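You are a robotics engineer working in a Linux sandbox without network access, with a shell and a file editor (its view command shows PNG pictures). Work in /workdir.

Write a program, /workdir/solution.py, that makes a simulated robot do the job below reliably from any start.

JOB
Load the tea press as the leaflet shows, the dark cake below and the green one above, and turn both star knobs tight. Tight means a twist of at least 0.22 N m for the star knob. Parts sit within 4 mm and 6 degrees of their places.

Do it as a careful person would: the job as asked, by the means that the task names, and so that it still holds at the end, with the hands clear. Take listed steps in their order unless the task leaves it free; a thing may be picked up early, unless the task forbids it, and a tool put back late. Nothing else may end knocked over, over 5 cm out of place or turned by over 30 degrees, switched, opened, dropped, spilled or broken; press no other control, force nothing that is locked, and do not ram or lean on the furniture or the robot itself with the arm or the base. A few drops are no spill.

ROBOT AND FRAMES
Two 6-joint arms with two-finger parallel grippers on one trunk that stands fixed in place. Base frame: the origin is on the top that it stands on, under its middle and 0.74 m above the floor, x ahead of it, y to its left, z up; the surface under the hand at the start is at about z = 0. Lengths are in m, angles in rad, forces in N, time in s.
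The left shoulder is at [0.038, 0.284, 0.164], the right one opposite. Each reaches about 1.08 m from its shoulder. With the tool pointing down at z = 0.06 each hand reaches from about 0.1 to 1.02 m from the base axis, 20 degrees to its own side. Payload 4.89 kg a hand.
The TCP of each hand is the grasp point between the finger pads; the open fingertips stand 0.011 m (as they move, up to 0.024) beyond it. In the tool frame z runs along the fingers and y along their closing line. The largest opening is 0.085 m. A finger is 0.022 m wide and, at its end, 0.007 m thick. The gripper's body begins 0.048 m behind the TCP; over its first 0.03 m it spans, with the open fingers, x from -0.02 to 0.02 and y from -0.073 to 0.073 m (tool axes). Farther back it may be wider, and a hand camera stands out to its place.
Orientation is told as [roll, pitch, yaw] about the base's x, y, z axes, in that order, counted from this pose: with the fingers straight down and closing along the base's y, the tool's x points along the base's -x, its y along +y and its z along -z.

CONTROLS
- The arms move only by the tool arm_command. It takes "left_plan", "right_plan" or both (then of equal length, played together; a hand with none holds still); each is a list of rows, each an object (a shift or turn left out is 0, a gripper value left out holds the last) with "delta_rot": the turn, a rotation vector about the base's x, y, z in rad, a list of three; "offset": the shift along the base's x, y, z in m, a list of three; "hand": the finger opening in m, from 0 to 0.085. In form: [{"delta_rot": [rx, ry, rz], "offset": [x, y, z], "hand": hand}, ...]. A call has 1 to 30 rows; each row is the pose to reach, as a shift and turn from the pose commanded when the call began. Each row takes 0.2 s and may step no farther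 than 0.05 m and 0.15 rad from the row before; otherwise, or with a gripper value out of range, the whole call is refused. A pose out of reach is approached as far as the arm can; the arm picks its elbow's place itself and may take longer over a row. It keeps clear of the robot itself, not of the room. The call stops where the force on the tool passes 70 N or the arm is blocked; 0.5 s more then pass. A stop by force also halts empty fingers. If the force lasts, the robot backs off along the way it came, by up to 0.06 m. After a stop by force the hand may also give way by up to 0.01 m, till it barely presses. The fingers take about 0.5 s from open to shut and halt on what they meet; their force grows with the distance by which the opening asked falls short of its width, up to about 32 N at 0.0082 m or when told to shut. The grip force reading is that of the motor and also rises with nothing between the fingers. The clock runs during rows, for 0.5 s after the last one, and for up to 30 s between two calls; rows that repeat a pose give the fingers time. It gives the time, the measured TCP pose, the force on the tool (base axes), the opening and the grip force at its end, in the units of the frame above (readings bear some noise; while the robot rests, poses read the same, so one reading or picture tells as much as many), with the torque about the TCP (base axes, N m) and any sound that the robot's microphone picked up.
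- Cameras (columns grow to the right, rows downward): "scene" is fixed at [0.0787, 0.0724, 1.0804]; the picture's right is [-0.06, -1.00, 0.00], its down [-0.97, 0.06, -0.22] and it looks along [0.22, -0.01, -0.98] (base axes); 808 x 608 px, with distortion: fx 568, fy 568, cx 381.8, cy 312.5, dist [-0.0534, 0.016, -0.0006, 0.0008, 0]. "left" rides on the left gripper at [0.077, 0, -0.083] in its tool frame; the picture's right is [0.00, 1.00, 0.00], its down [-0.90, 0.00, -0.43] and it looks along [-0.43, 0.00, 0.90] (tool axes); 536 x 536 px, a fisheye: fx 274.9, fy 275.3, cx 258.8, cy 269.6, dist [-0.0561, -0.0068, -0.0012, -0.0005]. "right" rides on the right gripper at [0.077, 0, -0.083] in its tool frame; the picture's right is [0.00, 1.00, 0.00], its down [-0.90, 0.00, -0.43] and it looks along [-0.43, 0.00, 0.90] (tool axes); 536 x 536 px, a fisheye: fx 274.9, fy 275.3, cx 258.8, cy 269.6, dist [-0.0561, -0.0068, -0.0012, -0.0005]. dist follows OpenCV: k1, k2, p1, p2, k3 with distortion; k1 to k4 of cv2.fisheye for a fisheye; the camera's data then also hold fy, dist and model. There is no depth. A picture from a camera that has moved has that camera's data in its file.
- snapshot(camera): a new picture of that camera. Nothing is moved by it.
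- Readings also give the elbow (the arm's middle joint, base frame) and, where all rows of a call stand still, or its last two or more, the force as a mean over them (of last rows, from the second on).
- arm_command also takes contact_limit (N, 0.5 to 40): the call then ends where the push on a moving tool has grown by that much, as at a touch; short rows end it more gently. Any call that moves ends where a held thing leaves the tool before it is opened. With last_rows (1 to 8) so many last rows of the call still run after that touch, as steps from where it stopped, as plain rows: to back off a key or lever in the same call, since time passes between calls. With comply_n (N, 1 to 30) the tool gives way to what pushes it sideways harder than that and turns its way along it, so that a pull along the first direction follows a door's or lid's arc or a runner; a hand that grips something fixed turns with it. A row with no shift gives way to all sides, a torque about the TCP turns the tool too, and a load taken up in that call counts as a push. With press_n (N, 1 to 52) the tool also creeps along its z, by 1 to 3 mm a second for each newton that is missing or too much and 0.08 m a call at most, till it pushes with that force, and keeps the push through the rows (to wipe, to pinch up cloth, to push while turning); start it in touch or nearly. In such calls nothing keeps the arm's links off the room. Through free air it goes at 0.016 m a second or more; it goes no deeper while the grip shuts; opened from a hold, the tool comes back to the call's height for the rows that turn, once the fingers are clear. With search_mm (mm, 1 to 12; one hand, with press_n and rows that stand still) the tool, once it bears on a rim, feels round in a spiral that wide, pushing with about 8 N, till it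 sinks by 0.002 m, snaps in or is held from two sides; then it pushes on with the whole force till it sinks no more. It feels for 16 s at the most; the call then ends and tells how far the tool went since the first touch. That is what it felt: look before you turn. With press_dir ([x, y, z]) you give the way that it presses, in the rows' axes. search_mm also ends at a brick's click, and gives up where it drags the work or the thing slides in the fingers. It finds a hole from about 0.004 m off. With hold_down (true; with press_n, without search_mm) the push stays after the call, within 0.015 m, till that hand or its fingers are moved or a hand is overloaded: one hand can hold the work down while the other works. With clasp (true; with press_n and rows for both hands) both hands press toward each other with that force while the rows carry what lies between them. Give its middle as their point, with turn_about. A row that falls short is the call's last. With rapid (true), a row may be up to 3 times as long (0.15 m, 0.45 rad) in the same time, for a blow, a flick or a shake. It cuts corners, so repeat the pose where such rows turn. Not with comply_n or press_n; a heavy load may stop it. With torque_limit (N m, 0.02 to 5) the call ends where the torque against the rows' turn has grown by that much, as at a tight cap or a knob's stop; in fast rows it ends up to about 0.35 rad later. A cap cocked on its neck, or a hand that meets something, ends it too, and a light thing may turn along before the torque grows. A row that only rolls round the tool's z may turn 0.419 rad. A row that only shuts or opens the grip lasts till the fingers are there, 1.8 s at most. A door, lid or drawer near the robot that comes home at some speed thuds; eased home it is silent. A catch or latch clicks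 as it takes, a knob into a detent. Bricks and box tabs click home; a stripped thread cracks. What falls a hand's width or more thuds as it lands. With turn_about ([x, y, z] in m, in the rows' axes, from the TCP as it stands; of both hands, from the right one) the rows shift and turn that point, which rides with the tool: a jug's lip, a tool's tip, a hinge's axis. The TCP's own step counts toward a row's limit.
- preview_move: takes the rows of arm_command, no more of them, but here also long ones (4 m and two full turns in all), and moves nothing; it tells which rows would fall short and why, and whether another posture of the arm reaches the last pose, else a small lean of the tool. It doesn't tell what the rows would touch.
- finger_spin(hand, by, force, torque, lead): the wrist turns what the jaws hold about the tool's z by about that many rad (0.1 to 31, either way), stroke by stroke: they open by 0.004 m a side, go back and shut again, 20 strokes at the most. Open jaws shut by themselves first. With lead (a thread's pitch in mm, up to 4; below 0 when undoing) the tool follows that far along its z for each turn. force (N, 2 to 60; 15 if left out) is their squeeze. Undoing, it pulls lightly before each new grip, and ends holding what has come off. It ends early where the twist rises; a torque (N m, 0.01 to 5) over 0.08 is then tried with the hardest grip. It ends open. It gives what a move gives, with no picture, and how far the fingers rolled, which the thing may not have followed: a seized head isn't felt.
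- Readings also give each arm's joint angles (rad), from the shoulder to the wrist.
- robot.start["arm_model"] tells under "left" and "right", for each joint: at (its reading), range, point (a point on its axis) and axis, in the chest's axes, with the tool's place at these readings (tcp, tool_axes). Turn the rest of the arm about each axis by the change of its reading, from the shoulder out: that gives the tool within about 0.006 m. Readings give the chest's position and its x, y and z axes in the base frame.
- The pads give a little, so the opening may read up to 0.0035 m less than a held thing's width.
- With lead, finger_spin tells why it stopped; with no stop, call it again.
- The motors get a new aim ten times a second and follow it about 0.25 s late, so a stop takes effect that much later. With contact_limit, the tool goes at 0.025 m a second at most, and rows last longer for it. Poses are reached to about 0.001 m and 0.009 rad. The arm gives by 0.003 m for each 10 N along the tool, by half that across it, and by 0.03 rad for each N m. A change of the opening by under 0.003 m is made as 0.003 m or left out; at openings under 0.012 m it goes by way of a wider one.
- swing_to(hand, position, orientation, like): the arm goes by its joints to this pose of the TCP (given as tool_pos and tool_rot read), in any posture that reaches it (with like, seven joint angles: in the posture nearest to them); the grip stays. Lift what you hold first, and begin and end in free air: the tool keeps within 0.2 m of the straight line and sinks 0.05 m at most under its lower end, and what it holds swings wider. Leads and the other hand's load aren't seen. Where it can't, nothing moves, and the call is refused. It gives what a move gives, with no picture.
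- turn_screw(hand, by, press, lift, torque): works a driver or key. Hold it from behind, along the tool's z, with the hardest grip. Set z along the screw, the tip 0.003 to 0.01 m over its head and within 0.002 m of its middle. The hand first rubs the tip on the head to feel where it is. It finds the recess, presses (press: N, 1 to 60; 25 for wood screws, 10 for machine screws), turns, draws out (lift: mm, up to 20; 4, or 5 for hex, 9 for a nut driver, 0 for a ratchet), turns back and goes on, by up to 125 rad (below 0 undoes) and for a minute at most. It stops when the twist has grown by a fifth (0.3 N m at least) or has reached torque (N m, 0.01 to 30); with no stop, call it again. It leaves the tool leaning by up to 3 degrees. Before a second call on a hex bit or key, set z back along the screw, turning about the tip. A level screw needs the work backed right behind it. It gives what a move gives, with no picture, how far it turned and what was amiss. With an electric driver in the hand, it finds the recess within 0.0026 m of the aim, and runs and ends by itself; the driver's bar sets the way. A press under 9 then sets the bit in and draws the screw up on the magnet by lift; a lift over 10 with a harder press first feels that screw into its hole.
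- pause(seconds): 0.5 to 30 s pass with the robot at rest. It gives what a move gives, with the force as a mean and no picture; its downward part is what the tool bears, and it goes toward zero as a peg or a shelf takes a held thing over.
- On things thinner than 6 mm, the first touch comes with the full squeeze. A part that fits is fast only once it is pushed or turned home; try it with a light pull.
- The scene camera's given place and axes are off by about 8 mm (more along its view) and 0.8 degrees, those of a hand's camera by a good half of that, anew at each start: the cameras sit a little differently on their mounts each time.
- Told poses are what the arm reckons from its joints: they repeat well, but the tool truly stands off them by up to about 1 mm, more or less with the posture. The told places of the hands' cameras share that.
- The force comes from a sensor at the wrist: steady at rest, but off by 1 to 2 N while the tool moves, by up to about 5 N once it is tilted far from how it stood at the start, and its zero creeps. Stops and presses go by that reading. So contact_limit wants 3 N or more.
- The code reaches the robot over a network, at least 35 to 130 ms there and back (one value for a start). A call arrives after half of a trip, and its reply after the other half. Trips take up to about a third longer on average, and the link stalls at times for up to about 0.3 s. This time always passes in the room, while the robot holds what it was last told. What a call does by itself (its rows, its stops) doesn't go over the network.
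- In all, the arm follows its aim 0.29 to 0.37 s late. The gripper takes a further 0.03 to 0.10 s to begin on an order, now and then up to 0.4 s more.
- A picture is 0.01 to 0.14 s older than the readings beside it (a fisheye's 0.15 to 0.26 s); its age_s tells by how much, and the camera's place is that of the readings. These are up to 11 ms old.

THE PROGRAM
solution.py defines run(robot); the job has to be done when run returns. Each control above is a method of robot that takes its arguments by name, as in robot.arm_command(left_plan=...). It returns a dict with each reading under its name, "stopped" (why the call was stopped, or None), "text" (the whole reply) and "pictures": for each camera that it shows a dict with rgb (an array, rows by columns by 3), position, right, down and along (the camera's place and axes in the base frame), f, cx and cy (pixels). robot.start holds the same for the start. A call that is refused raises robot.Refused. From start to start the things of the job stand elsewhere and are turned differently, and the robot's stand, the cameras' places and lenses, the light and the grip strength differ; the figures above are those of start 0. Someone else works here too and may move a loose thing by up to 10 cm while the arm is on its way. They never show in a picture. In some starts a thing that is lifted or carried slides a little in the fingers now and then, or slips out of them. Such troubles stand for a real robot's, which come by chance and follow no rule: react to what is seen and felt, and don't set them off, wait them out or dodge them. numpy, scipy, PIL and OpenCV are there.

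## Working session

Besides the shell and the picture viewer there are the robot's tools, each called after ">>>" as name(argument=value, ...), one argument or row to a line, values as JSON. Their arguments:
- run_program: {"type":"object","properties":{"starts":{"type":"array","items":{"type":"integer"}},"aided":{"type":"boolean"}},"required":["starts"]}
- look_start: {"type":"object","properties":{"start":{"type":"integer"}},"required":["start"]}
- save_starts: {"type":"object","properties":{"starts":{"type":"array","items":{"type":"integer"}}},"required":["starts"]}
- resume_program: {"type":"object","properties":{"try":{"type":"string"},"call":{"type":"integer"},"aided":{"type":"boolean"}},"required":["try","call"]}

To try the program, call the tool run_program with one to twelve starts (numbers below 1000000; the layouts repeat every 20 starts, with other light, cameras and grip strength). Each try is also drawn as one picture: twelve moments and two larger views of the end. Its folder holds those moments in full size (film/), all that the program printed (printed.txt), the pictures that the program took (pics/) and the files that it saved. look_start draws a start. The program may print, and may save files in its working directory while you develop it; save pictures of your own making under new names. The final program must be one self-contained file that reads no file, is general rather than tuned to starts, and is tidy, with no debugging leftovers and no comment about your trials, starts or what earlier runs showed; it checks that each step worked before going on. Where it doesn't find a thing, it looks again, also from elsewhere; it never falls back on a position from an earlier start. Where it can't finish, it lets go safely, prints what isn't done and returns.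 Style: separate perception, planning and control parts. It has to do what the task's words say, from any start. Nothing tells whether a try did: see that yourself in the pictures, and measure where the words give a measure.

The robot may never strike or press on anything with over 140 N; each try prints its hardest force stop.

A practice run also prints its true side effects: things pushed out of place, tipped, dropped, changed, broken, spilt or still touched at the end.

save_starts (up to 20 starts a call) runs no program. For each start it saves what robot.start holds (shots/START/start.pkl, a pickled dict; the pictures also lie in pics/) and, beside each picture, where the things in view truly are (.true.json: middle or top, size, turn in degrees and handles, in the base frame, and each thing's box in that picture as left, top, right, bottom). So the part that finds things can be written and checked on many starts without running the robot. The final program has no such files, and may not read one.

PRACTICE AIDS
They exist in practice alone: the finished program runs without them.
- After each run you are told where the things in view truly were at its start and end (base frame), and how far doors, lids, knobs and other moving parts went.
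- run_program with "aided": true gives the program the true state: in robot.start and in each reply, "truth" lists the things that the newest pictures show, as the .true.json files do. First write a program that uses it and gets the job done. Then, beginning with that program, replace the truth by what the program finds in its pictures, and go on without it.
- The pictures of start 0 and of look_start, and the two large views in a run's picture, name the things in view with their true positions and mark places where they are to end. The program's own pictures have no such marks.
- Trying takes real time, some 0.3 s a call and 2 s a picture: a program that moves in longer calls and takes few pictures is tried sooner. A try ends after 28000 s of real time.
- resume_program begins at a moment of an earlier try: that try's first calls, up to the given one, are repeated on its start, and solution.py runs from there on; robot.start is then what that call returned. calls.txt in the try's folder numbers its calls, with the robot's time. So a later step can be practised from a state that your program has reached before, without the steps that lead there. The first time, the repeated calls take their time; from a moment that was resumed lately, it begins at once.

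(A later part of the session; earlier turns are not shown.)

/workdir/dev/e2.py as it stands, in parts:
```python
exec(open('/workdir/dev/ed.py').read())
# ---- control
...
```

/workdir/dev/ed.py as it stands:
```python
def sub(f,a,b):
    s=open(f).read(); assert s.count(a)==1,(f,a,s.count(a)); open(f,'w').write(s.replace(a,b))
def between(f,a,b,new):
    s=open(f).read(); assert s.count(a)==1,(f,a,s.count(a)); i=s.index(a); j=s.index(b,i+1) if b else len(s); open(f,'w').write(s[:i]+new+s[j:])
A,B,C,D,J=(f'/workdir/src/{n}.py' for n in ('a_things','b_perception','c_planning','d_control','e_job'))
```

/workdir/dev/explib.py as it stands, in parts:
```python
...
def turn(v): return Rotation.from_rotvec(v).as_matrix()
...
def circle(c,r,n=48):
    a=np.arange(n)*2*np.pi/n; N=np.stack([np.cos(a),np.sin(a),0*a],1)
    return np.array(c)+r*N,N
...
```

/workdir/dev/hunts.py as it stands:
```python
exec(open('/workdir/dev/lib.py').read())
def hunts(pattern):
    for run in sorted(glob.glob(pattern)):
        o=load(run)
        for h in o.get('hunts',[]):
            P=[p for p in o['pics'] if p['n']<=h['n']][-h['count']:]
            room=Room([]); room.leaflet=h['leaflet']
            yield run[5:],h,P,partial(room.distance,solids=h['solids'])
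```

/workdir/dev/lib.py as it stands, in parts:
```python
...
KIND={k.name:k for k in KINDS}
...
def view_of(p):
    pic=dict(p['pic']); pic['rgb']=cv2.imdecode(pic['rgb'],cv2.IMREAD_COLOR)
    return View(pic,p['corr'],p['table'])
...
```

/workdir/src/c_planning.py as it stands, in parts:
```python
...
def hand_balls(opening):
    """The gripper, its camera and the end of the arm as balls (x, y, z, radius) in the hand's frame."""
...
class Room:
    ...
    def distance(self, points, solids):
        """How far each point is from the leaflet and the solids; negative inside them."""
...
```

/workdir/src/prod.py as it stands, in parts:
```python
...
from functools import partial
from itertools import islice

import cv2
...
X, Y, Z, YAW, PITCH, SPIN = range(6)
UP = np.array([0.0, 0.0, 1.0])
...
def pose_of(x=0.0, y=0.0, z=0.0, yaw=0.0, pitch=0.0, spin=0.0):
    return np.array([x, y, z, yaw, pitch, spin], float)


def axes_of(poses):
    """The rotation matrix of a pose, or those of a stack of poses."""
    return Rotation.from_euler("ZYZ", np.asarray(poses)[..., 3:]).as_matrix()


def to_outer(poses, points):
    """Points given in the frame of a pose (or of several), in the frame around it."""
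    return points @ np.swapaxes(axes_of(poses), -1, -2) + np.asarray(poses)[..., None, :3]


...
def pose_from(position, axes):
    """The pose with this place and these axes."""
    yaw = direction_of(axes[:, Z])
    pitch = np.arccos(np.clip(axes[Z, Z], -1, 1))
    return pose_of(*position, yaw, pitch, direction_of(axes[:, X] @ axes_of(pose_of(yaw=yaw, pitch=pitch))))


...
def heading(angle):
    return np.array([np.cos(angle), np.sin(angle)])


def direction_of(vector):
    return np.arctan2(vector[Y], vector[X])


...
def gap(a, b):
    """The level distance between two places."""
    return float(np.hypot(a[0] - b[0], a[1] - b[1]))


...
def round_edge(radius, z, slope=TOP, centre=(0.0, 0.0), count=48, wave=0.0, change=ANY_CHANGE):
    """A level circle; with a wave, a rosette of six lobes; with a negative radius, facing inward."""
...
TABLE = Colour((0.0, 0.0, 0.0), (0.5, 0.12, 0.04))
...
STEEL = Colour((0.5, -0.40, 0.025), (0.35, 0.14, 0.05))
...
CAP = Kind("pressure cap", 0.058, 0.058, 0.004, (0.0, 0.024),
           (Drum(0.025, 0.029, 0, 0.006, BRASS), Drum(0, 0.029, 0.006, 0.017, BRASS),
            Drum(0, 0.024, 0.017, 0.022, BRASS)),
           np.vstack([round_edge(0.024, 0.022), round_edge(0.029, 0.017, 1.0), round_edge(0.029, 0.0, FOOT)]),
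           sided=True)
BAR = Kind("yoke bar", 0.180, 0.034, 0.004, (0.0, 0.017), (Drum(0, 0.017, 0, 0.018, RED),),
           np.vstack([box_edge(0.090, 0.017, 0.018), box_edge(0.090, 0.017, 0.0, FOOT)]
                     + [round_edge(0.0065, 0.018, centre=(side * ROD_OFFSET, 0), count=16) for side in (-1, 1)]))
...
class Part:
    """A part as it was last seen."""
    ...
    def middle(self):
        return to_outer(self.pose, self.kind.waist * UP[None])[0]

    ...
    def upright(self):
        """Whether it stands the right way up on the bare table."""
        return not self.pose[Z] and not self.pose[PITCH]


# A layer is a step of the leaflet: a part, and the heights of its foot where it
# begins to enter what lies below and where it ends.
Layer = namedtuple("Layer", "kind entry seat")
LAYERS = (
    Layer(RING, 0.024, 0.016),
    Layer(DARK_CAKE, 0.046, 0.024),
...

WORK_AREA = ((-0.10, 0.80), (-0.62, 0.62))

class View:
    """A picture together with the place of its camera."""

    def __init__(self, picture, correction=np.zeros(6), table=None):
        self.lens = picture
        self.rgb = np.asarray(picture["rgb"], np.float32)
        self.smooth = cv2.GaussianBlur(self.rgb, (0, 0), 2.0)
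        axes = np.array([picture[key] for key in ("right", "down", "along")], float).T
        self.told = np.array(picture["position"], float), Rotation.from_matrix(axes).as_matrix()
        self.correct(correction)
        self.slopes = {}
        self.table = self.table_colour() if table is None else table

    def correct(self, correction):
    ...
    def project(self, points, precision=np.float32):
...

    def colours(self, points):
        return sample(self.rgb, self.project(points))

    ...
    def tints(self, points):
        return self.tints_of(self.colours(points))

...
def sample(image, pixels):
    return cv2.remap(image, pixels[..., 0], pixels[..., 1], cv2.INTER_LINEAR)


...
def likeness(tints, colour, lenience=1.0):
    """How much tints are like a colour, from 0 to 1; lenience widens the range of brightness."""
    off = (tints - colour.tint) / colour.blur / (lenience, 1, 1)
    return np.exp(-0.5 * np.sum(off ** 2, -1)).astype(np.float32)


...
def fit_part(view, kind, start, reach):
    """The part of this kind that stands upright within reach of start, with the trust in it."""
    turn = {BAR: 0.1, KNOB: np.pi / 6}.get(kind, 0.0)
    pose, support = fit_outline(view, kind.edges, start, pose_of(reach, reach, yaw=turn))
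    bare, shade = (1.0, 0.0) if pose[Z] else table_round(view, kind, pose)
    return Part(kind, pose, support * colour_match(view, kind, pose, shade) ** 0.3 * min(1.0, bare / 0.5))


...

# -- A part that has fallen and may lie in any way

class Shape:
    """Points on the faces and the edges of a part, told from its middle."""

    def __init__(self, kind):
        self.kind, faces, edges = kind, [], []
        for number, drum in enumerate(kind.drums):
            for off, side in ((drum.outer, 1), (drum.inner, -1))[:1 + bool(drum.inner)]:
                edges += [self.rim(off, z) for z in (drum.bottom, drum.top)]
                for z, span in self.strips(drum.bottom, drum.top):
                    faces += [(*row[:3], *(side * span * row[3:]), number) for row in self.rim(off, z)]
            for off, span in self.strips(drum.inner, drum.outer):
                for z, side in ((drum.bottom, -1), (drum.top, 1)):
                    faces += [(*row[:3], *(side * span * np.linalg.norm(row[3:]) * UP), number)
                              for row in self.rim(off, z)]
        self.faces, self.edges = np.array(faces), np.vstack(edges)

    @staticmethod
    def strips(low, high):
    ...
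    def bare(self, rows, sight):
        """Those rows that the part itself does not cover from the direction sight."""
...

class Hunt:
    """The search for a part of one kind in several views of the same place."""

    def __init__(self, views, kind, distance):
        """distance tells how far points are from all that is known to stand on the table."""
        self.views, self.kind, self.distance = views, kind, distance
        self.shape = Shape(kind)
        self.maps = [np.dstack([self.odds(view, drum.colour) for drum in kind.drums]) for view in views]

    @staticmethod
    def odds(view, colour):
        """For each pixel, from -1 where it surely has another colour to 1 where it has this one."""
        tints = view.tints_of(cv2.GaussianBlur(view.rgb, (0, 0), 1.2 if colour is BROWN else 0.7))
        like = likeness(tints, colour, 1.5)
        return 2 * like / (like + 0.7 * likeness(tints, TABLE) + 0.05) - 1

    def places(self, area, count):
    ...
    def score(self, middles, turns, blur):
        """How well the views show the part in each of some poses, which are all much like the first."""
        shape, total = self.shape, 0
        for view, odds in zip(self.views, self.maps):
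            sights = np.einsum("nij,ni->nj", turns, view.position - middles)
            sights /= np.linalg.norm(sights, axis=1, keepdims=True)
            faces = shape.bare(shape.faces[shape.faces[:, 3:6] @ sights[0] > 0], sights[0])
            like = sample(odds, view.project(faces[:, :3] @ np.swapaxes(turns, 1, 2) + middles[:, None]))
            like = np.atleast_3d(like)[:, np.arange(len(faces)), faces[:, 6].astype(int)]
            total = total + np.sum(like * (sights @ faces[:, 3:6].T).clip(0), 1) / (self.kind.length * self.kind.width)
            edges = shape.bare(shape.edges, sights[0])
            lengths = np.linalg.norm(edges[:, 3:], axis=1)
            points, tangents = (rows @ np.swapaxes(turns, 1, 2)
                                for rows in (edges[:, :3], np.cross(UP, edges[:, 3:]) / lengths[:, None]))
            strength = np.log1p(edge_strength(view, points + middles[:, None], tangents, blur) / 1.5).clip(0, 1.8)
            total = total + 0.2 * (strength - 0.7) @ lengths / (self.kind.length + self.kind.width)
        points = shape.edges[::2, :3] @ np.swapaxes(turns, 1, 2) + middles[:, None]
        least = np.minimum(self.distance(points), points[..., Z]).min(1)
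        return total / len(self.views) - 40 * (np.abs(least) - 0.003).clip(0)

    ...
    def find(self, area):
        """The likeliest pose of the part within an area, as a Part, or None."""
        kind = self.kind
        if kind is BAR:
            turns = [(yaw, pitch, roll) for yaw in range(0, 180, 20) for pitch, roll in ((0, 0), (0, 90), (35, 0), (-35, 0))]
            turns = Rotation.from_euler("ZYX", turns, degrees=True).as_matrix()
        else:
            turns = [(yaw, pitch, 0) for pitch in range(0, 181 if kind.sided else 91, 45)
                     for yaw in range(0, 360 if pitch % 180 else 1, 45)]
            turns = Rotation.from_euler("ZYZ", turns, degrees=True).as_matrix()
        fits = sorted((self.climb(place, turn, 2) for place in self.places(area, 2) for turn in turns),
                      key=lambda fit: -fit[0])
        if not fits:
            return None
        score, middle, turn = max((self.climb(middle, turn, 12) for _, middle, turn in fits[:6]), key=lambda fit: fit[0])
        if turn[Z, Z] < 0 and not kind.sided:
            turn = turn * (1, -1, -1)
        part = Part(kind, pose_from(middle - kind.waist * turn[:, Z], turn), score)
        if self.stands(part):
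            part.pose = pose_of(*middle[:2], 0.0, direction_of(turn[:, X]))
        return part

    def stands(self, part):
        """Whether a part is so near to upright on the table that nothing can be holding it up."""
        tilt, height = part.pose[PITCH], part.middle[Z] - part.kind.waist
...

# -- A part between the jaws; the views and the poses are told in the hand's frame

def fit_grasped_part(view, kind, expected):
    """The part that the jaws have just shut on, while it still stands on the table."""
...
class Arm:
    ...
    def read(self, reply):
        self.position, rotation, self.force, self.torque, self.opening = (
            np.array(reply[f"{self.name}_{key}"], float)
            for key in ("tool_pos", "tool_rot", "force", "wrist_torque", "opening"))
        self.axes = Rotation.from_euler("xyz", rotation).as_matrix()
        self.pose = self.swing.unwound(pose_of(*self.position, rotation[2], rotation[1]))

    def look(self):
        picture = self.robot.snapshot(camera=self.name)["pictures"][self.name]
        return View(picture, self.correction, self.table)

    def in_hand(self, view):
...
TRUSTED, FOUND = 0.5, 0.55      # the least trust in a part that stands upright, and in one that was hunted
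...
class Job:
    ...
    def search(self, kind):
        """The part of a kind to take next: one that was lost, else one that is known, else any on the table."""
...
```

```bash
cd /workdir; sed -n 300,545p src/e_job.py
```

```text
        arm, held = self.arm, self.arm.held
        for pose in plan_putting_aside(self.room, arm.swing, held, arm.pose):
            route = self.route(arm, pose + pose_of(z=0.025), 0.08)
            if arm.can_follow(route + [pose]):
                break
        else:
            raise Failure(f"there is no place to set the {held.kind.name} down")
        arm.move(*route)
        arm.lower(pose[Z] - 0.012)
        self.lost_at = to_outer(arm.pose, held.middle[None])[0]
        arm.let_go(wide_of(held.kind))
        arm.move(backed(arm.aimed() + pose_of(z=0.005), LOOK_RISE), hold=0)

    def drag(self, part):
        """Draw a part that the jaws can't get round into the open, with the shut fingertips on its top."""
        shift = drag_shift(self.room, part)
        start = self.reach(lambda arm: plan_drags(self.room, arm.swing, part, shift), 0.0)
        self.lose(part)
        if start is None:
            self.room.doubt(part)
            raise Failure(f"the {part.kind.name} is out of reach")
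        arm = self.arm
        arm.move(backed(start, 0.015), shift=0.02)
        arm.creep(start, limit=4.0) or arm.lower(start[Z] - 0.008, limit=4.0)
        arm.slide(shift, press=part.kind is not RING)
        arm.move(backed(arm.aimed(), LOOK_RISE), hold=0)

    # -- Putting things right

    def persist(self, step):
        """Do a step; where it goes wrong, free the hand and do it again."""
        for attempt in range(ATTEMPTS):
            try:
                if attempt:
                    self.free_hand()
                return step()
            except (Failure, self.robot.Refused) as trouble:
                self.report("TROUBLE", trouble, self.arm.pose)
                last = trouble
        raise Failure(last)

    def free_hand(self):
        """Set down what the hand still holds, or note where it was lost."""
        arm = self.arm
        if arm.held is None:
            if arm.opening > 0.01:
                arm.let_go(arm.opening + 0.012)
        elif arm.still_holds():
            self.set_aside()
        else:
            self.lost_at, arm.held = arm.pose, None

    # -- Loading the press

    def bring(self, place, entry, yaws):
        """Carry the held part over a place; returns the hand's pose with its foot just above entry."""
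        arm = self.arm
        yaw = plan_setting(self.room, arm.swing, arm.held, np.r_[place, entry - 0.01], yaws, arm.pose)
        self.travel(arm.swing.unwound(hand_pose_for(arm.held, np.r_[place, entry + 0.02], yaw)), floor=0.08)
        self.check_grip()
        pose = arm.swing.unwound(hand_pose_for(arm.held, np.r_[place, entry + 0.006], yaw))
        arm.settle(pose)
        return pose

    def lost_near(self, place):
        return self.lost_at is not None and gap(self.lost_at, place) < 0.08

    def sight_on_press(self, kind, pose):
        """Look at the press from above; returns the part of this kind that stands at a pose, or None."""
        arm = self.arm
        self.travel(arm.swing.unwound(pose_of(*pose[:2], OVER_PRESS, arm.pose[YAW])), OVER_PRESS, hand=wide_of(kind))
        part = fit_part(arm.look(), kind, pose, 0.004)
        self.report("seated", part.pose[:2] - pose[:2], part.trust)
        return part if part.trust > TRUSTED and (kind in CAKES or gap(part.pose, pose) < 0.004) else None

    def fell_into_place(self, layer):
        """The part of a layer, if it was lost over the press and looks and feels as if it sits in its place."""
        arm, kind = self.arm, layer.kind
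        if not (self.lost_near(arm.press) and self.sight_on_press(kind, arm.press + pose_of(z=layer.seat))):
            return None
        rim = 0.024 * heading(arm.press[YAW] + np.pi / 2) * (kind is RING)
        top = arm.touch(arm.press[:2] + rim, layer.seat + kind.height, margin=0.025)
        self.report("NOTE felt top", top - layer.seat - kind.height)
        if abs(top - layer.seat - kind.height) > 0.003:
            return None
        return self.sight_on_press(kind, arm.press + pose_of(z=layer.seat))

    def load(self, layer):
        """Put the next part of the leaflet into the press."""
        part = self.fell_into_place(layer)
        if part is None:
            self.take(layer.kind)
            self.insert(layer)
            part = self.sight_on_press(layer.kind, self.arm.press + pose_of(z=layer.seat))
        if part is None:
            self.lost_at = self.room.press
            raise Failure(f"the {layer.kind.name} is not in its place")
        if layer.kind not in CAKES:
            self.offset = part.pose[:2] - self.arm.press[:2]
        self.room.fitted.append(part)
        self.lost_at = None

    def insert(self, layer):
        """Lower the held part into its place and let it go."""
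        arm, kind = self.arm, layer.kind

        def home():
            """The hand's height when the part is seated, or when the fingers round a cake meet the ring."""
            return layer.entry + fingertip(kind.width) if kind in CAKES else layer.seat - arm.held.pose[Z]

        place = arm.press[:2] + (0 if kind is BAR else self.offset / 2)
        yaws = arm.press[YAW] + np.arange(0, 2 * np.pi - 0.01, np.pi if kind is BAR else np.pi / 12)
        above = self.bring(place, layer.entry, yaws)
        arm.lower(home() - 0.005)
        self.report("lower", kind.name, arm.position[Z] - home(), arm.force)
        if arm.position[Z] > home() + 0.0025:
            self.check_grip()
        if arm.position[Z] > home() + 0.0025:
            arm.feel_for_hole()
            self.report("NOTE felt", arm.position - above[:3], arm.position[Z] - home(), arm.force)
            arm.lower(home() - 0.005)
            self.report("NOTE lower", kind.name, arm.position[Z] - home(), arm.force)
        if arm.position[Z] > home() + 0.0025:
            arm.rise(above[Z] + 0.015)
            raise Failure(f"the {kind.name} did not go in")
        arm.let_go(kind.width + 0.012)
        arm.rise(OVER_PRESS, hand=wide_of(kind))

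    # -- The knobs

    def start_knob(self, side):
        """Set a knob on a rod and turn it till the thread holds it."""
        place = self.room.rod(side, self.arm.press)
        knob = self.lost_near(place) and self.sight_on_press(KNOB, pose_of(*place, ROD_TOP - 0.001))
        if knob:
            self.grip_knob(side, knob.pose[Z], WRIST_TURN - 0.05)
            self.arm.held = Part(KNOB, pose_of(z=-KNOB.tip - fingertip(KNOB.width)))
        else:
            self.take(KNOB)
            place = self.room.rod(side, self.arm.press)
            above = self.bring(place, ROD_TOP, [self.arm.swing.bearing(place) + WRIST_TURN - 0.05])
            self.arm.lower(above[Z] - 0.012, limit=4.0)
        arm, self.lost_at = self.arm, None
        foot = arm.axes @ arm.held.pose[:3]
        self.report("knob touch", arm.position[Z] + foot[Z], arm.force)
        arm.roll(-5.0, 0.3, press_n=4.0, torque_limit=0.3, turn_about=[foot[X], foot[Y], 0.0])
        height = arm.position[Z]
        self.report("first", height + foot[Z], arm.force)
        arm.command([{"offset": [0, 0, 0.003]}] * 3)
        self.report("pull", arm.position[Z] - height, arm.force)
        if arm.position[Z] - height > 0.0015:
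            arm.rise(OVER_PRESS)
            raise Failure("the thread did not take the star knob")
        arm.command([{"offset": [0, 0, -0.003]}])
        self.knobs[side] = Part(KNOB, pose_of(*place, height + foot[Z]))
        self.room.fitted.append(self.knobs[side])
        arm.let_go(KNOB.width + 0.012)

    def grip_knob(self, side, foot, turn):
        """Grip the knob on a rod, with the wrist turned this far from its middle."""
        arm = self.arm
        place = self.room.rod(side, arm.press)
        pose = pose_of(*place, foot + KNOB.tip + fingertip(KNOB.width), arm.swing.bearing(place) + turn)
        if gap(arm.pose, pose) > 0.01 or arm.opening < KNOB.width:
            arm.rise(OVER_PRESS)
            self.travel(pose_of(*place, OVER_PRESS, pose[YAW]), OVER_PRESS, hand=KNOB.width + 0.012, hold=0)
        elif abs(pose[YAW] - arm.pose[YAW]) > ROW_TURN:
            arm.roll(pose[YAW] - arm.aimed()[YAW])
        arm.settle(pose)
        if not arm.shut_on(KNOB):
            raise Failure("a knob is not on its rod")

    def run_down(self, side, foot):
        """Turn a knob, stroke by stroke, till its foot is down at this height or it resists."""
        arm, knob = self.arm, self.knobs[side]
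        while knob.pose[Z] - foot > 0.00005:
            angle = min((knob.pose[Z] - foot) * 2 * np.pi / THREAD_PITCH, 2 * WRIST_TURN - 0.2)
            self.grip_knob(side, knob.pose[Z], angle / 2)
            before = arm.pose[YAW]
            stopped = arm.roll(-angle, lead=THREAD_PITCH, torque_limit=0.2)
            knob.pose[Z] -= (before - arm.pose[YAW]) * THREAD_PITCH / (2 * np.pi)
            self.report("stroke", side, angle, stopped, knob.pose[Z], arm.force, arm.torque[Z])
            arm.let_go(KNOB.width + 0.012)
            if stopped:
                return

    def nip(self, side, most):
        """Turn a knob in small steps by an angle at most; returns the angle and the twist reached."""
        arm, knob = self.arm, self.knobs[side]
        self.grip_knob(side, knob.pose[Z], most / 2)
        turned, twist = 0.0, 0.0
        while turned < most and twist < TIGHT:
            step = 0.06 if twist < 0.12 else 0.03
            arm.roll(-step, lead=THREAD_PITCH)
            turned, twist = turned + step, arm.torque[Z]
            self.report("nip", side, turned, twist)
        knob.pose[Z] -= turned * THREAD_PITCH / (2 * np.pi)
        arm.let_go(KNOB.width + 0.012)
        return turned, twist

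    def tighten(self):
        """Bring both knobs down level with each other, then tighten them in turns."""
        arm, room = self.arm, self.room
        for side in (-1, 1):
            self.run_down(side, BAR_TOP + 0.002)
        seat = arm.touch(arm.press[:2], BAR_TOP)
        if abs(seat - BAR_TOP) > 0.004:
            raise Failure("the yoke bar does not rest on the cap")
        for side, knob in self.knobs.items():
            self.report("touch", seat, knob.pose[Z])
            knob.pose[Z] = arm.touch(room.rod(side, arm.press), knob.pose[Z] + KNOB.height) - KNOB.height
            self.report("touch", seat, knob.pose[Z])
        for side in (1, -1):
            self.run_down(side, seat)
        firm = 0
        for count in range(20):
            turned, twist = self.nip(1 if count % 2 else -1, 0.5)
            firm = firm + 1 if twist >= TIGHT and turned < 0.25 else 0
            if firm == 2:
                return
        raise Failure("the knobs did not come tight")

    def withdraw(self):
        """Leave the hand empty and clear of everything."""
        self.free_hand()
        self.arm.rise(OVER_ALL)


def run(robot):
    job = Job(robot)
    steps = [("finding the press and its parts", job.survey)]
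    steps += [(f"putting in the {layer.kind.name}", partial(job.load, layer)) for layer in LAYERS]
    steps += [("setting a star knob on its rod", partial(job.start_knob, side)) for side in (-1, 1)]
    steps += [("tightening the knobs", job.tighten)]
    try:
        while steps:
            job.persist(steps[0][1])
            del steps[0]
    except Failure as trouble:
        print(f"Stopped because {trouble}.  Not done:", "; ".join(name for name, _ in steps))
    try:
        job.persist(job.withdraw)
    except Failure as trouble:
        print(f"The hand could not be withdrawn because {trouble}.")
```

```bash
cd /workdir; ls runs/022_start36 runs/022_start36/film | head -40; cat dev/lib.py; du -sh runs; df -h . | tail -1
```

```text
runs/022_start36:
calls.txt
film
film.png
log.txt
out.pkl
pics
printed.txt
solution.py

runs/022_start36/film:
00_0s.png
01_24s.png
02_49s.png
03_87s.png
04_122s.png
05_157s.png
06_199s.png
07_246s.png
08_305s.png
09_403s.png
10_504s.png
11_591s.png
import pickle,json,time,sys,glob,re
exec(''.join(open(f'/workdir/src/{n}.py').read() for n in ('a_things','b_perception','c_planning','d_control','e_job')))
np.set_printoptions(precision=1,suppress=True,linewidth=200)
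KIND={k.name:k for k in KINDS}
def load(run): return pickle.load(open(f'{run}/out.pkl','rb'))
def view_of(p):
    pic=dict(p['pic']); pic['rgb']=cv2.imdecode(pic['rgb'],cv2.IMREAD_COLOR)
    return View(pic,p['corr'],p['table'])
def hand_view(p):
    v=view_of(p); axes=v.told[1]@p['mount'][1].T
    return v.inside(v.told[0]-axes@p['mount'][0],axes)
def draw(v,p,h=80,k=2,c=None,gain=1.3):
    if c is None: c=v.project(to_outer(p.pose,np.array([[0,0,p.kind.height/2]])))[0].astype(int).clip(h,535-h)
    im=cv2.resize(v.rgb[c[1]-h:c[1]+h,c[0]-h:c[0]+h,::-1]*gain,None,fx=k,fy=k,interpolation=cv2.INTER_CUBIC).clip(0,255).astype(np.uint8)
    if p is not None:
      for u in v.project(to_outer(p.pose,visible_edges(v,p.kind.edges,p.pose)[:,:3])): cv2.circle(im,tuple(np.round((u-c+h+.5)*k-.5).astype(int).tolist()),1,(255,0,255),-1)
    return im
def sheet(ims,n=4,name='dev/a.png'):
    ims=list(ims)
    while len(ims)%n: ims.append(ims[0]*0)
    cv2.imwrite('/workdir/'+name,np.vstack([np.hstack(ims[i:i+n]) for i in range(0,len(ims),n)]))
def label(im,t):
    cv2.putText(im,t,(3,14),0,0.45,(0,0,0),3); cv2.putText(im,t,(3,14),0,0.45,(255,255,255),1); return im
def true_in_hand(p,name):
    T=[t for t in p['truth'] or [] if t['name']==name]
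    if not T: return None
    t=min(T,key=lambda t:np.linalg.norm(np.array(t['centre'])-p['pose'][:3]))
    return (np.array(t['centre'])-p['pose'][:3])@p['axes'], t['tilt']
def fitted(press,top): return [Part(l.kind,press+pose_of(z=l.seat)) for l in LAYERS if l.seat+l.kind.height<top+0.003]
3.0G	runs
/dev/vda        252G  4.5G   77G   6% /
```

View /workdir/runs/022_start36/film.png

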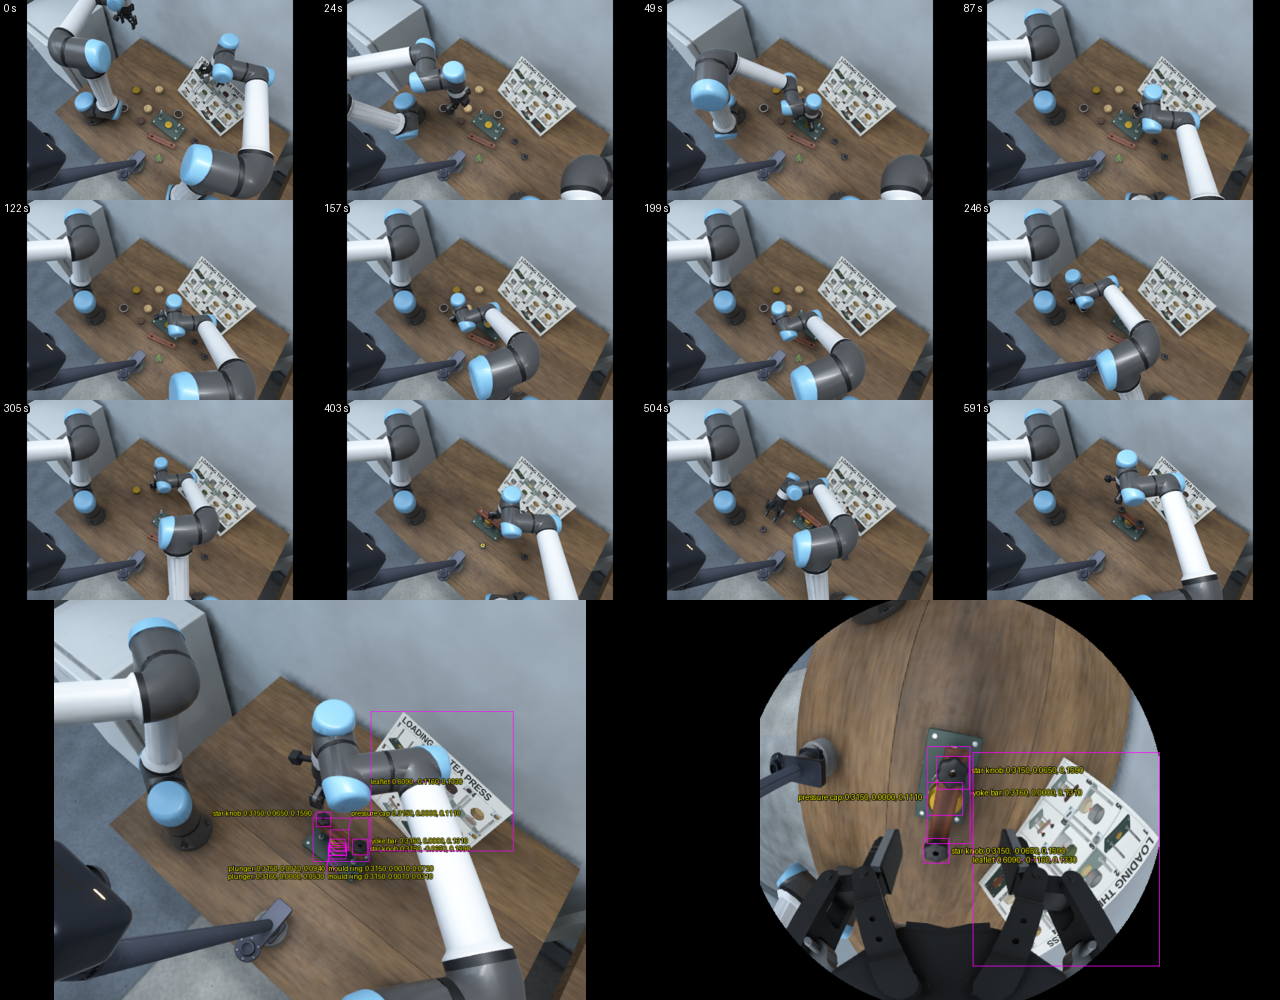

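```bash
cd /workdir; ls shots | head -30; cat > dev/t20.py <<'E'
import cv2,numpy as np,glob
ims=[]
for s in range(20):
    f=sorted(glob.glob(f'runs/*_start{s}/film/04_*.png'))
    if not f: continue
    im=cv2.imread(f[-1]); im=cv2.resize(im,(320,240),interpolation=cv2.INTER_AREA); cv2.putText(im,str(s),(5,20),0,0.7,(0,255,255),2); ims.append(im)
while len(ims)%5: ims.append(ims[0]*0)
cv2.imwrite('dev/a.png',np.vstack([np.hstack(ims[i:i+5]) for i in range(0,len(ims),5)]))
E
python3 dev/t20.py
```

```text
0
1
10
11
12
13
14
15
16
17
18
19
2
3
4
5
6
7
8
9
```

View /workdir/dev/a.png

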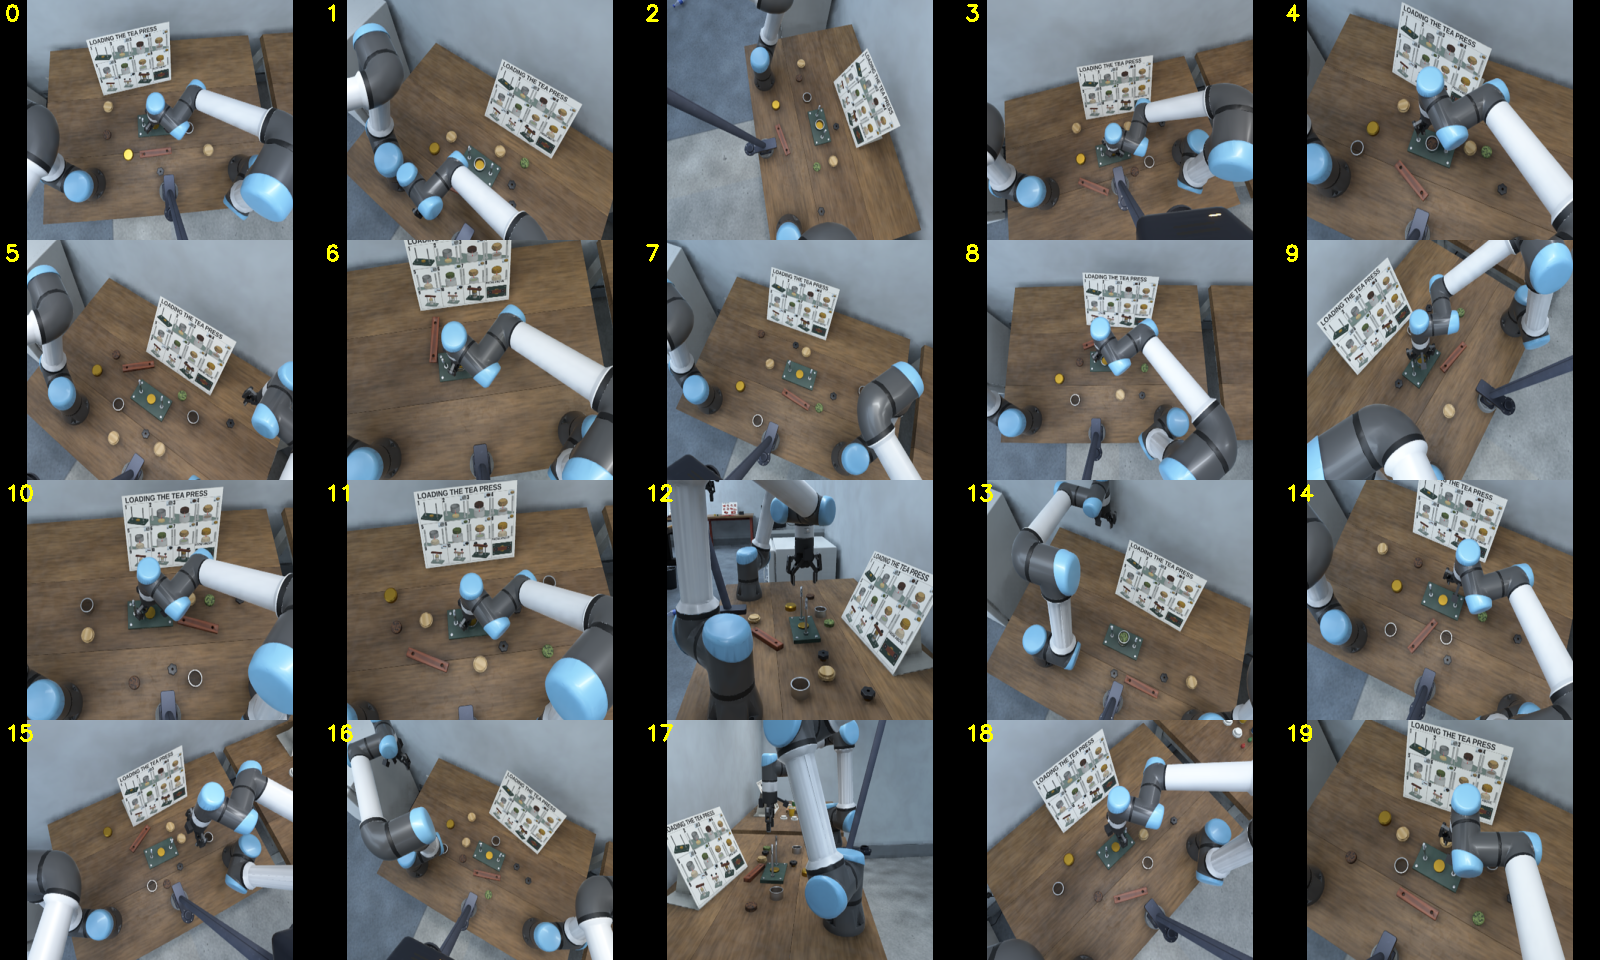

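```bash
cd /workdir; cp -r src dev/src_v2; cat > dev/e3.py <<'E'
exec(open('/workdir/dev/ed.py').read())
# ---- things
sub(A,'''        return not self.pose[Z] and not self.pose[PITCH]
''','''        return not self.pose[Z] and not self.pose[PITCH]

    def laid_flat(self, overturned):
        """The same part flat on the table, one way up or the other."""
        yaw = direction_of(axes_of(self.pose)[:, X])
        return Part(self.kind, pose_of(*self.middle[:2], overturned * self.kind.height, yaw, overturned * np.pi),
                    self.trust)
''')
sub(A,'from itertools import islice\n','from itertools import islice, product\n')
# ---- perception
sub(B,'''    """A picture together with the place of its camera."""

    def __init__(self, picture, correction=np.zeros(6), table=None):
        self.lens = picture
''','''    """A picture together with the place of its camera, and the fingers before it as balls (x, y, z, radius)."""

    def __init__(self, picture, correction=np.zeros(6), table=None, fingers=()):
        self.lens, self.fingers = picture, fingers
''')
sub(B,'''    def colours(self, points):
''','''    def unhidden(self):
        """For each pixel, 0 where the fingers cover it, else 1."""
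        mask = np.ones(self.rgb.shape[:2], np.float32)
        for ball in self.fingers:
            radius = 1.2 * self.lens["f"] * ball[3] / np.linalg.norm(ball[:3] - self.position)
            cv2.circle(mask, self.project(ball[:3], int).tolist(), int(radius), 0, -1)
        return mask

    def colours(self, points):
''')
sub(B,'''# -- A part that has fallen and may lie in any way
''','''# -- A part that has fallen and may lie in any way

def stands_in(views, part):
    """Whether all views show a part upright on the table, and at the same place."""
    fits = [fit_part(view, part.kind, part.pose, 0.008) for view in views]
    return all(a.trust > 0.7 and gap(a.pose, b.pose) < 0.003 for a in fits for b in fits)


def cap_overturned(views, cap):
    """Whether a cap that lies flat lacks the dark shoulder that shows round its top."""
    contrasts = []
    for view in views:
        pose = fit_part(view, CAP, pose_of(*cap.middle[:2]), 0.004).pose
        rim, face = (np.median(view.tints(to_outer(pose, round_edge(radius, CAP.height)[:, :3])[None])[..., 0])
                     for radius in (0.0272, 0.020))
        contrasts.append(rim - face)
    return bool(np.median(contrasts) > -0.12)

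''')
sub(B,'''        self.maps = [np.dstack([self.odds(view, drum.colour) for drum in kind.drums]) for view in views]
''','''        self.maps = [np.dstack([self.odds(view, drum.colour) for drum in kind.drums]) for view in views]
''')
sub(B,'''        return 2 * like / (like + 0.7 * likeness(tints, TABLE) + 0.05) - 1
''','''        odds = 2 * like / (like + 0.7 * likeness(tints, TABLE) + 0.05) - 1
        return odds.clip(MIRRORING if colour is STEEL else -1) * view.unhidden()
''')
sub(B,'''class Hunt:
''','''MIRRORING = -0.3        # the least odds for steel, which may mirror the table


class Hunt:
''')
between(B,'''        part = Part(kind, pose_from(middle - kind.waist * turn[:, Z], turn), score)
''','''

# -- A part between the jaws''','''        part = Part(kind, pose_from(middle - kind.waist * turn[:, Z], turn), score)
        flat = part.laid_flat(turn[Z, Z] < 0)
        tilt, height = np.arccos(min(abs(turn[Z, Z]), 1)), middle[Z] - flat.middle[Z]
        if self.distance(part.hull).min() > 0.005:      # nothing is near that could prop it up
            return flat if tilt < 0.4 and height < 0.012 else part
        return flat if tilt * kind.length < 0.005 and height < 0.004 else part
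''')
sub(B,'''            edges = shape.bare(shape.edges, sights[0])
''','''            across = np.linalg.svd(sights[:1])[2][1:]
            halo = (self.kind.length / 2 + 0.012) * heading(np.arange(24) * np.pi / 12).T @ across
            total = total - HALO * sample(odds[..., -1], view.project(halo + middles[:, None])).clip(0).mean(1)
            edges = shape.bare(shape.edges, sights[0])
''')
sub(B,'''MIRRORING = -0.3 ''','''HALO = 1.5
MIRRORING = -0.3 ''')
sub(B,'''        points = shape.edges[::2, :3] @ np.swapaxes(turns, 1, 2) + middles[:, None]
''','''        points = np.vstack([shape.edges[::2, :3], shape.core]) @ np.swapaxes(turns, 1, 2) + middles[:, None]
''')
sub(B,'''        self.faces, self.edges = np.array(faces), np.vstack(edges)
''','''        self.faces, self.edges = np.array(faces), np.vstack(edges)
        self.core = self.faces[::8, :3]
''')
# ---- control
sub(D,'''        return View(picture, self.correction, self.table)
''','''        fingers = hand_balls(self.opening)[:-7]
        fingers[:, :3] = to_outer(self.pose, fingers[:, :3])
        return View(picture, self.correction, self.table, fingers)
''')
E
python3 dev/e3.py; cat dev/t19.py | head -40; sed -n 1,40p dev/t18.py
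```

```text
exec(open('/workdir/dev/hunts.py').read())
np.set_printoptions(precision=2)
def rim(view,pose):
    l=[view.tints(to_outer(pose,round_edge(r,CAP.height)[:,:3])[None])[0,:,0] for r in (0.0272,0.020)]
    return np.median(l[0]-l[1])
S={0:[],1:[]}
for run in sorted(glob.glob('runs/02[12]_*')):
    P=[p for p in load(run)['pics'] if p['truth'] and p['held'] is None and p['table'] is not None and 'close_on' not in p['who'] and 'sight_in_hand' not in p['who']]
    P=[p for p in P if p['tag']=='pressure cap'][:14]+P[:8]
    for p in P:
        for t in p['truth']:
            if t['name']=='pressure cap' and t['centre'][2]<0.013 and gap(t['centre'],p['pose'])<0.25:
                v=view_of(p); f=fit_part(v,CAP,pose_of(*t['centre'][:2]),0.012)
                if f.trust>0.4 and v.project(f.middle[None])[0,1]<330: S[int(t['tilt']>90)].append((rim(v,f.pose),f.trust,gap(f.pose,t['centre'])*1e3))
for k,a in S.items(): a=np.array(a); print(k,len(a),np.percentile(a[:,0],[0,2,10,50,90,98,100]),np.median(a[:,1:],0))
for run,h,P,d in hunts('runs/022_*'):
    k=KIND[h['kind']]; c=np.mean(h['area'],1); T=[t for t in h['truth'] if gap(t['centre'],c)<0.15 and (gap(t['centre'],P[0]['press'])>0.01 or t['tilt']%180>3)]
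    if not T or k is CAP: continue
    t=min(T,key=lambda t:gap(t['centre'],c)); F=[fit_part(view_of(p),k,pose_of(*t['centre'][:2],0,np.radians(t['yaw'])),0.012) for p in P]
    xy=np.array([f.pose[:2] for f in F]); print(k.name[:6],t['tilt'],t['centre'][2],'%.1f'%(1e3*np.linalg.norm(xy-xy.mean(0),axis=1).max()),'%.2f'%min(f.trust for f in F),end=' | ')
print()
for s in range(0,20,2):
    v=View(pickle.load(open(f'shots/{s}/start.pkl','rb'))['pictures']['scene']); g=level_grid((-0.4,1.0),(-0.9,0.9),0,0.01); L=(likeness(v.tints(g),TABLE,2)>0.3)&v.shows(g)
    xs=g[:,0,0][L[:,50:130].mean(1)>0.2]; r=L[60:90].mean(0)>0.4; i=90; j=90
    while r[i-1] or r[i-2] or i>60: i-=1
    while j<178 and(r[j+1] or r[min(j+2,179)] or j<120): j+=1
    print(s,xs.min().round(2),xs.max().round(2),g[0,i,1].round(2),g[0,j,1].round(2),end=' | ')
exec(open('/workdir/dev/hunts.py').read())
ims=[]
for run,h,P,d in hunts('runs/022_*'):
    if (run[-2:],h['n']) in (('41',358),('45',88),('45',475),('42',310),('45',196),('35',448)):
        c={'41':(0.053,0.027,0.03),'35':(0.237,-0.53,0.01)}.get(run[-2:],None) or {88:(0.17,0.27,0.01),475:(0.437,0.397,0.01),310:(0.171,0.209,0.01),196:(0.365,-0.127,0.01)}[h['n']]
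        for p in P:
            v=view_of(p); hh=150 if h['n']==88 else 60
            ims.append(label(cv2.resize(draw(v,None,h=hh,k=2,c=v.project(np.array([c]))[0].astype(int).clip(hh,535-hh),gain=1.1),(200,200),interpolation=cv2.INTER_AREA),f"{run[-2:]} {h['n']}"))
sheet(ims,6)
```

```bash
cd /workdir; python3 - <<'E'
exec(open('/workdir/dev/ed.py').read())
sub('dev/lib.py',"    return View(pic,p['corr'],p['table'])","    f=hand_balls(p['opening'])[:-7]; f[:,:3]=to_outer(p['pose'],f[:,:3])\n    return View(pic,p['corr'],p['table'],f)")
sub(B,"WORK_AREA = ((-0.10, 0.80), (-0.62, 0.62))","WORK_AREA = ((-0.10, 0.80), (-0.62, 0.62))")
E
cat > dev/hb.py <<'E'
exec(open('/workdir/dev/hunts.py').read())
import multiprocessing as mp, os
cv2.setNumThreads(1)
for kv in sys.argv[2:]: exec(kv)
def job(a):
    run,h,P,d=a; k=KIND[h['kind']]; V=[view_of(p) for p in P]; t0=time.time()
    p=Hunt(V,k,d).find(h['area'])
    T=[t for t in h['truth'] if gap(t['centre'],P[0]['press'])>0.01 or t['tilt']%180>3 or k in (CAP,BAR)]
    c0=np.mean(h['area'],1); near=min(T,key=lambda t:gap(t['centre'],c0),default=None)
    s=f"{run[:3]}_{run[9:]} {h['n']} {k.name.split()[0 if 'tea' in k.name else -1]:7s}"
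    if near: s+=f" true d{gap(near['centre'],c0)*1e3:.0f} z{near['centre'][2]*1e3:.0f} tilt{near['tilt']}"
    if p is None: return s+' None'
    c=to_outer(p.pose,k.height/2*UP[None])[0]; e=min([np.linalg.norm(c-t['centre']) for t in h['truth']]+[9])*1e3
    return s+f" | t{p.trust:.2f} tilt{np.degrees(p.pose[PITCH]):.0f} e{e:.0f}"+(f' at{c.round(2).tolist()}' if e>6 else '')+(' !!!' if (e>6)==(p.trust>FOUND) else '')
H=list(hunts(sys.argv[1]))
with mp.Pool(2) as pool: R=pool.map(job,H,1)
print(len(R),'bad',sum('!!!' in r or 'None' in r for r in R))
for r in R:
    if '!!!' in r or 'None' in r or 'at[' in r or os.environ.get('ALL'): print(r)
good=sorted(float(re.search(r'\| t([-\d.]+)',r)[1]) for r in R if '|' in r and 'at[' not in r); print('good',good[:12])
E
time python3 dev/hb.py 'runs/02[12]_*'
```

```text
120 bad 23
022_35 96 ring    true d43 z15 tilt180 | t0.14 tilt41 e286 at[-0.06, 0.05, 0.17]
022_35 295 bar     true d94 z9 tilt0 | t1.10 tilt0 e51 at[0.42, 0.05, 0.01] !!!
022_35 304 bar     true d51 z9 tilt0 | t1.29 tilt0 e50 at[0.42, 0.05, 0.01] !!!
022_35 348 knob    true d2 z12 tilt0 | t0.88 tilt180 e115 at[0.11, 0.03, 0.01] !!!
022_35 357 knob    true d116 z12 tilt0 | t0.96 tilt180 e114 at[0.11, 0.03, 0.01] !!!
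022_35 379 knob    true d360 z12 tilt0 | t0.50 tilt92 e361 at[0.4, 0.18, 0.02]
022_35 401 knob    true d412 z12 tilt0 | t0.97 tilt0 e414 at[0.4, 0.25, 0.01] !!!
022_35 448 knob    true d1 z12 tilt0 | t0.91 tilt180 e120 at[0.24, -0.53, 0.01] !!!
022_35 505 knob    true d118 z12 tilt0 | t0.51 tilt5 e189 at[0.27, -0.07, 0.16]
022_35 524 knob    true d227 z12 tilt0 | t0.36 tilt180 e118 at[0.24, -0.53, 0.01]
022_35 540 knob    true d448 z12 tilt0 | t-0.15 tilt11 e423 at[0.1, 0.33, 0.11]
022_35 589 knob    true d118 z12 tilt0 | t0.51 tilt7 e188 at[0.26, -0.07, 0.16]
022_35 608 knob    true d227 z12 tilt0 | t0.36 tilt180 e118 at[0.24, -0.53, 0.01]
022_35 624 knob    true d208 z12 tilt0 | t0.63 tilt180 e117 at[0.24, -0.53, 0.01] !!!
022_35 682 knob    true d118 z12 tilt0 | t0.52 tilt5 e189 at[0.27, -0.07, 0.16]
022_35 701 knob    true d227 z12 tilt0 | t0.44 tilt180 e117 at[0.24, -0.53, 0.01]
022_35 717 knob    true d208 z12 tilt0 | t0.75 tilt180 e118 at[0.24, -0.53, 0.01] !!!
022_35 775 knob    true d118 z12 tilt0 | t0.52 tilt6 e189 at[0.27, -0.07, 0.16]
022_36 270 knob    true d127 z56 tilt0 | t0.95 tilt180 e205 at[0.19, -0.05, 0.01] !!!
022_36 279 knob    true d200 z56 tilt0 | t1.06 tilt180 e205 at[0.19, -0.05, 0.01] !!!
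022_36 301 knob    true d3 z21 tilt90 | t0.53 tilt89 e1 !!!
022_41 358 cap     true d280 z29 tilt93 | t0.16 tilt87 e14 at[0.06, 0.03, 0.04]
022_41 406 cap     true d4 z29 tilt93 | t-0.03 tilt85 e3 !!!
022_41 415 cap     true d22 z29 tilt93 | t-0.14 tilt88 e14 at[0.06, 0.03, 0.04]
022_41 424 cap     true d29 z29 tilt93 | t-0.10 tilt88 e12 at[0.06, 0.03, 0.04]
022_41 433 cap     true d596 z29 tilt93 | t-0.10 tilt91 e565 at[0.58, -0.16, 0.09]
022_41 482 cap     true d8 z29 tilt93 | t-0.23 tilt88 e14 at[0.06, 0.03, 0.04]
022_41 491 cap     true d17 z29 tilt93 | t-0.28 tilt103 e39 at[0.07, 0.02, 0.06]
022_41 500 cap     true d596 z29 tilt93 | t0.11 tilt88 e554 at[0.58, -0.14, 0.09]
022_41 509 cap     true d25 z29 tilt93 | t-0.22 tilt87 e16 at[0.06, 0.03, 0.04]
022_41 558 cap     true d4 z29 tilt93 | t-0.13 tilt86 e15 at[0.06, 0.03, 0.04]
022_41 567 cap     true d22 z29 tilt93 | t-0.20 tilt89 e12 at[0.06, 0.03, 0.04]
022_41 576 cap     true d29 z29 tilt93 | t-0.02 tilt89 e11 at[0.06, 0.03, 0.04]
022_41 585 cap     true d596 z29 tilt93 | t-0.14 tilt84 e526 at[0.56, -0.11, 0.05]
022_41 634 cap     true d4 z29 tilt93 | t-0.12 tilt88 e18 at[0.06, 0.02, 0.04]
022_41 643 cap     true d22 z29 tilt93 | t-0.25 tilt98 e32 at[0.07, 0.03, 0.06]
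022_41 652 cap     true d29 z29 tilt93 | t-0.21 tilt95 e37 at[0.07, 0.03, 0.06]
022_41 661 cap     true d596 z29 tilt93 | t0.13 tilt99 e557 at[0.58, -0.14, 0.09]
022_42 199 green   true d13 z24 tilt90 | t0.33 tilt56 e3 !!!
022_45 88 ring    true d61 z15 tilt0 | t0.29 tilt51 e295 at[0.05, 0.05, 0.06]
022_45 97 ring    true d293 z15 tilt0 | t0.00 tilt46 e446 at[-0.08, -0.01, 0.15]
022_45 109 ring    true d395 z15 tilt0 | t-0.03 tilt83 e455 at[-0.07, -0.04, 0.14]
022_45 140 ring    true d494 z15 tilt0 | t-0.08 tilt90 e549 at[-0.12, -0.39, 0.03]
022_45 205 ring    true d3 z15 tilt0 | t0.23 tilt61 e228 at[0.5, 0.05, 0.05]
022_45 214 ring    true d135 z15 tilt0 | t-0.01 tilt80 e226 at[0.54, -0.05, 0.12]
022_45 230 ring    true d45 z15 tilt0 | t0.26 tilt58 e258 at[0.5, 0.06, 0.05]
022_45 239 ring    true d2 z15 tilt0 | t0.02 tilt70 e208 at[0.07, -0.04, 0.06]
022_45 498 cap     true d6 z29 tilt90 | t0.19 tilt48 e2 !!!
022_45 544 cap     true d7 z29 tilt90 | t0.20 tilt126 e3 !!!
022_45 565 cap     true d36 z29 tilt90 | t0.23 tilt122 e3 !!!
022_45 595 cap     true d24 z29 tilt90 | t0.21 tilt121 e4 !!!
022_45 645 cap     true d24 z29 tilt90 | t0.21 tilt122 e5 !!!
022_45 654 cap     true d3 z29 tilt90 | t0.25 tilt127 e3 !!!
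022_45 663 cap     true d25 z29 tilt90 | t0.22 tilt128 e3 !!!
022_45 672 cap     true d48 z29 tilt90 | t0.17 tilt121 e4 !!!
022_45 716 cap     true d1 z29 tilt90 | t0.29 tilt140 e5 !!!
022_45 845 cap     true d60 z11 tilt180 | t1.92 tilt168 e7 at[0.36, 0.34, 0.02] !!!
good [-0.03, 0.17, 0.19, 0.2, 0.21, 0.21, 0.22, 0.23, 0.25, 0.29, 0.33, 0.53]
real	7m40.734s
user	13m17.925s
sys	1m42.164s
```

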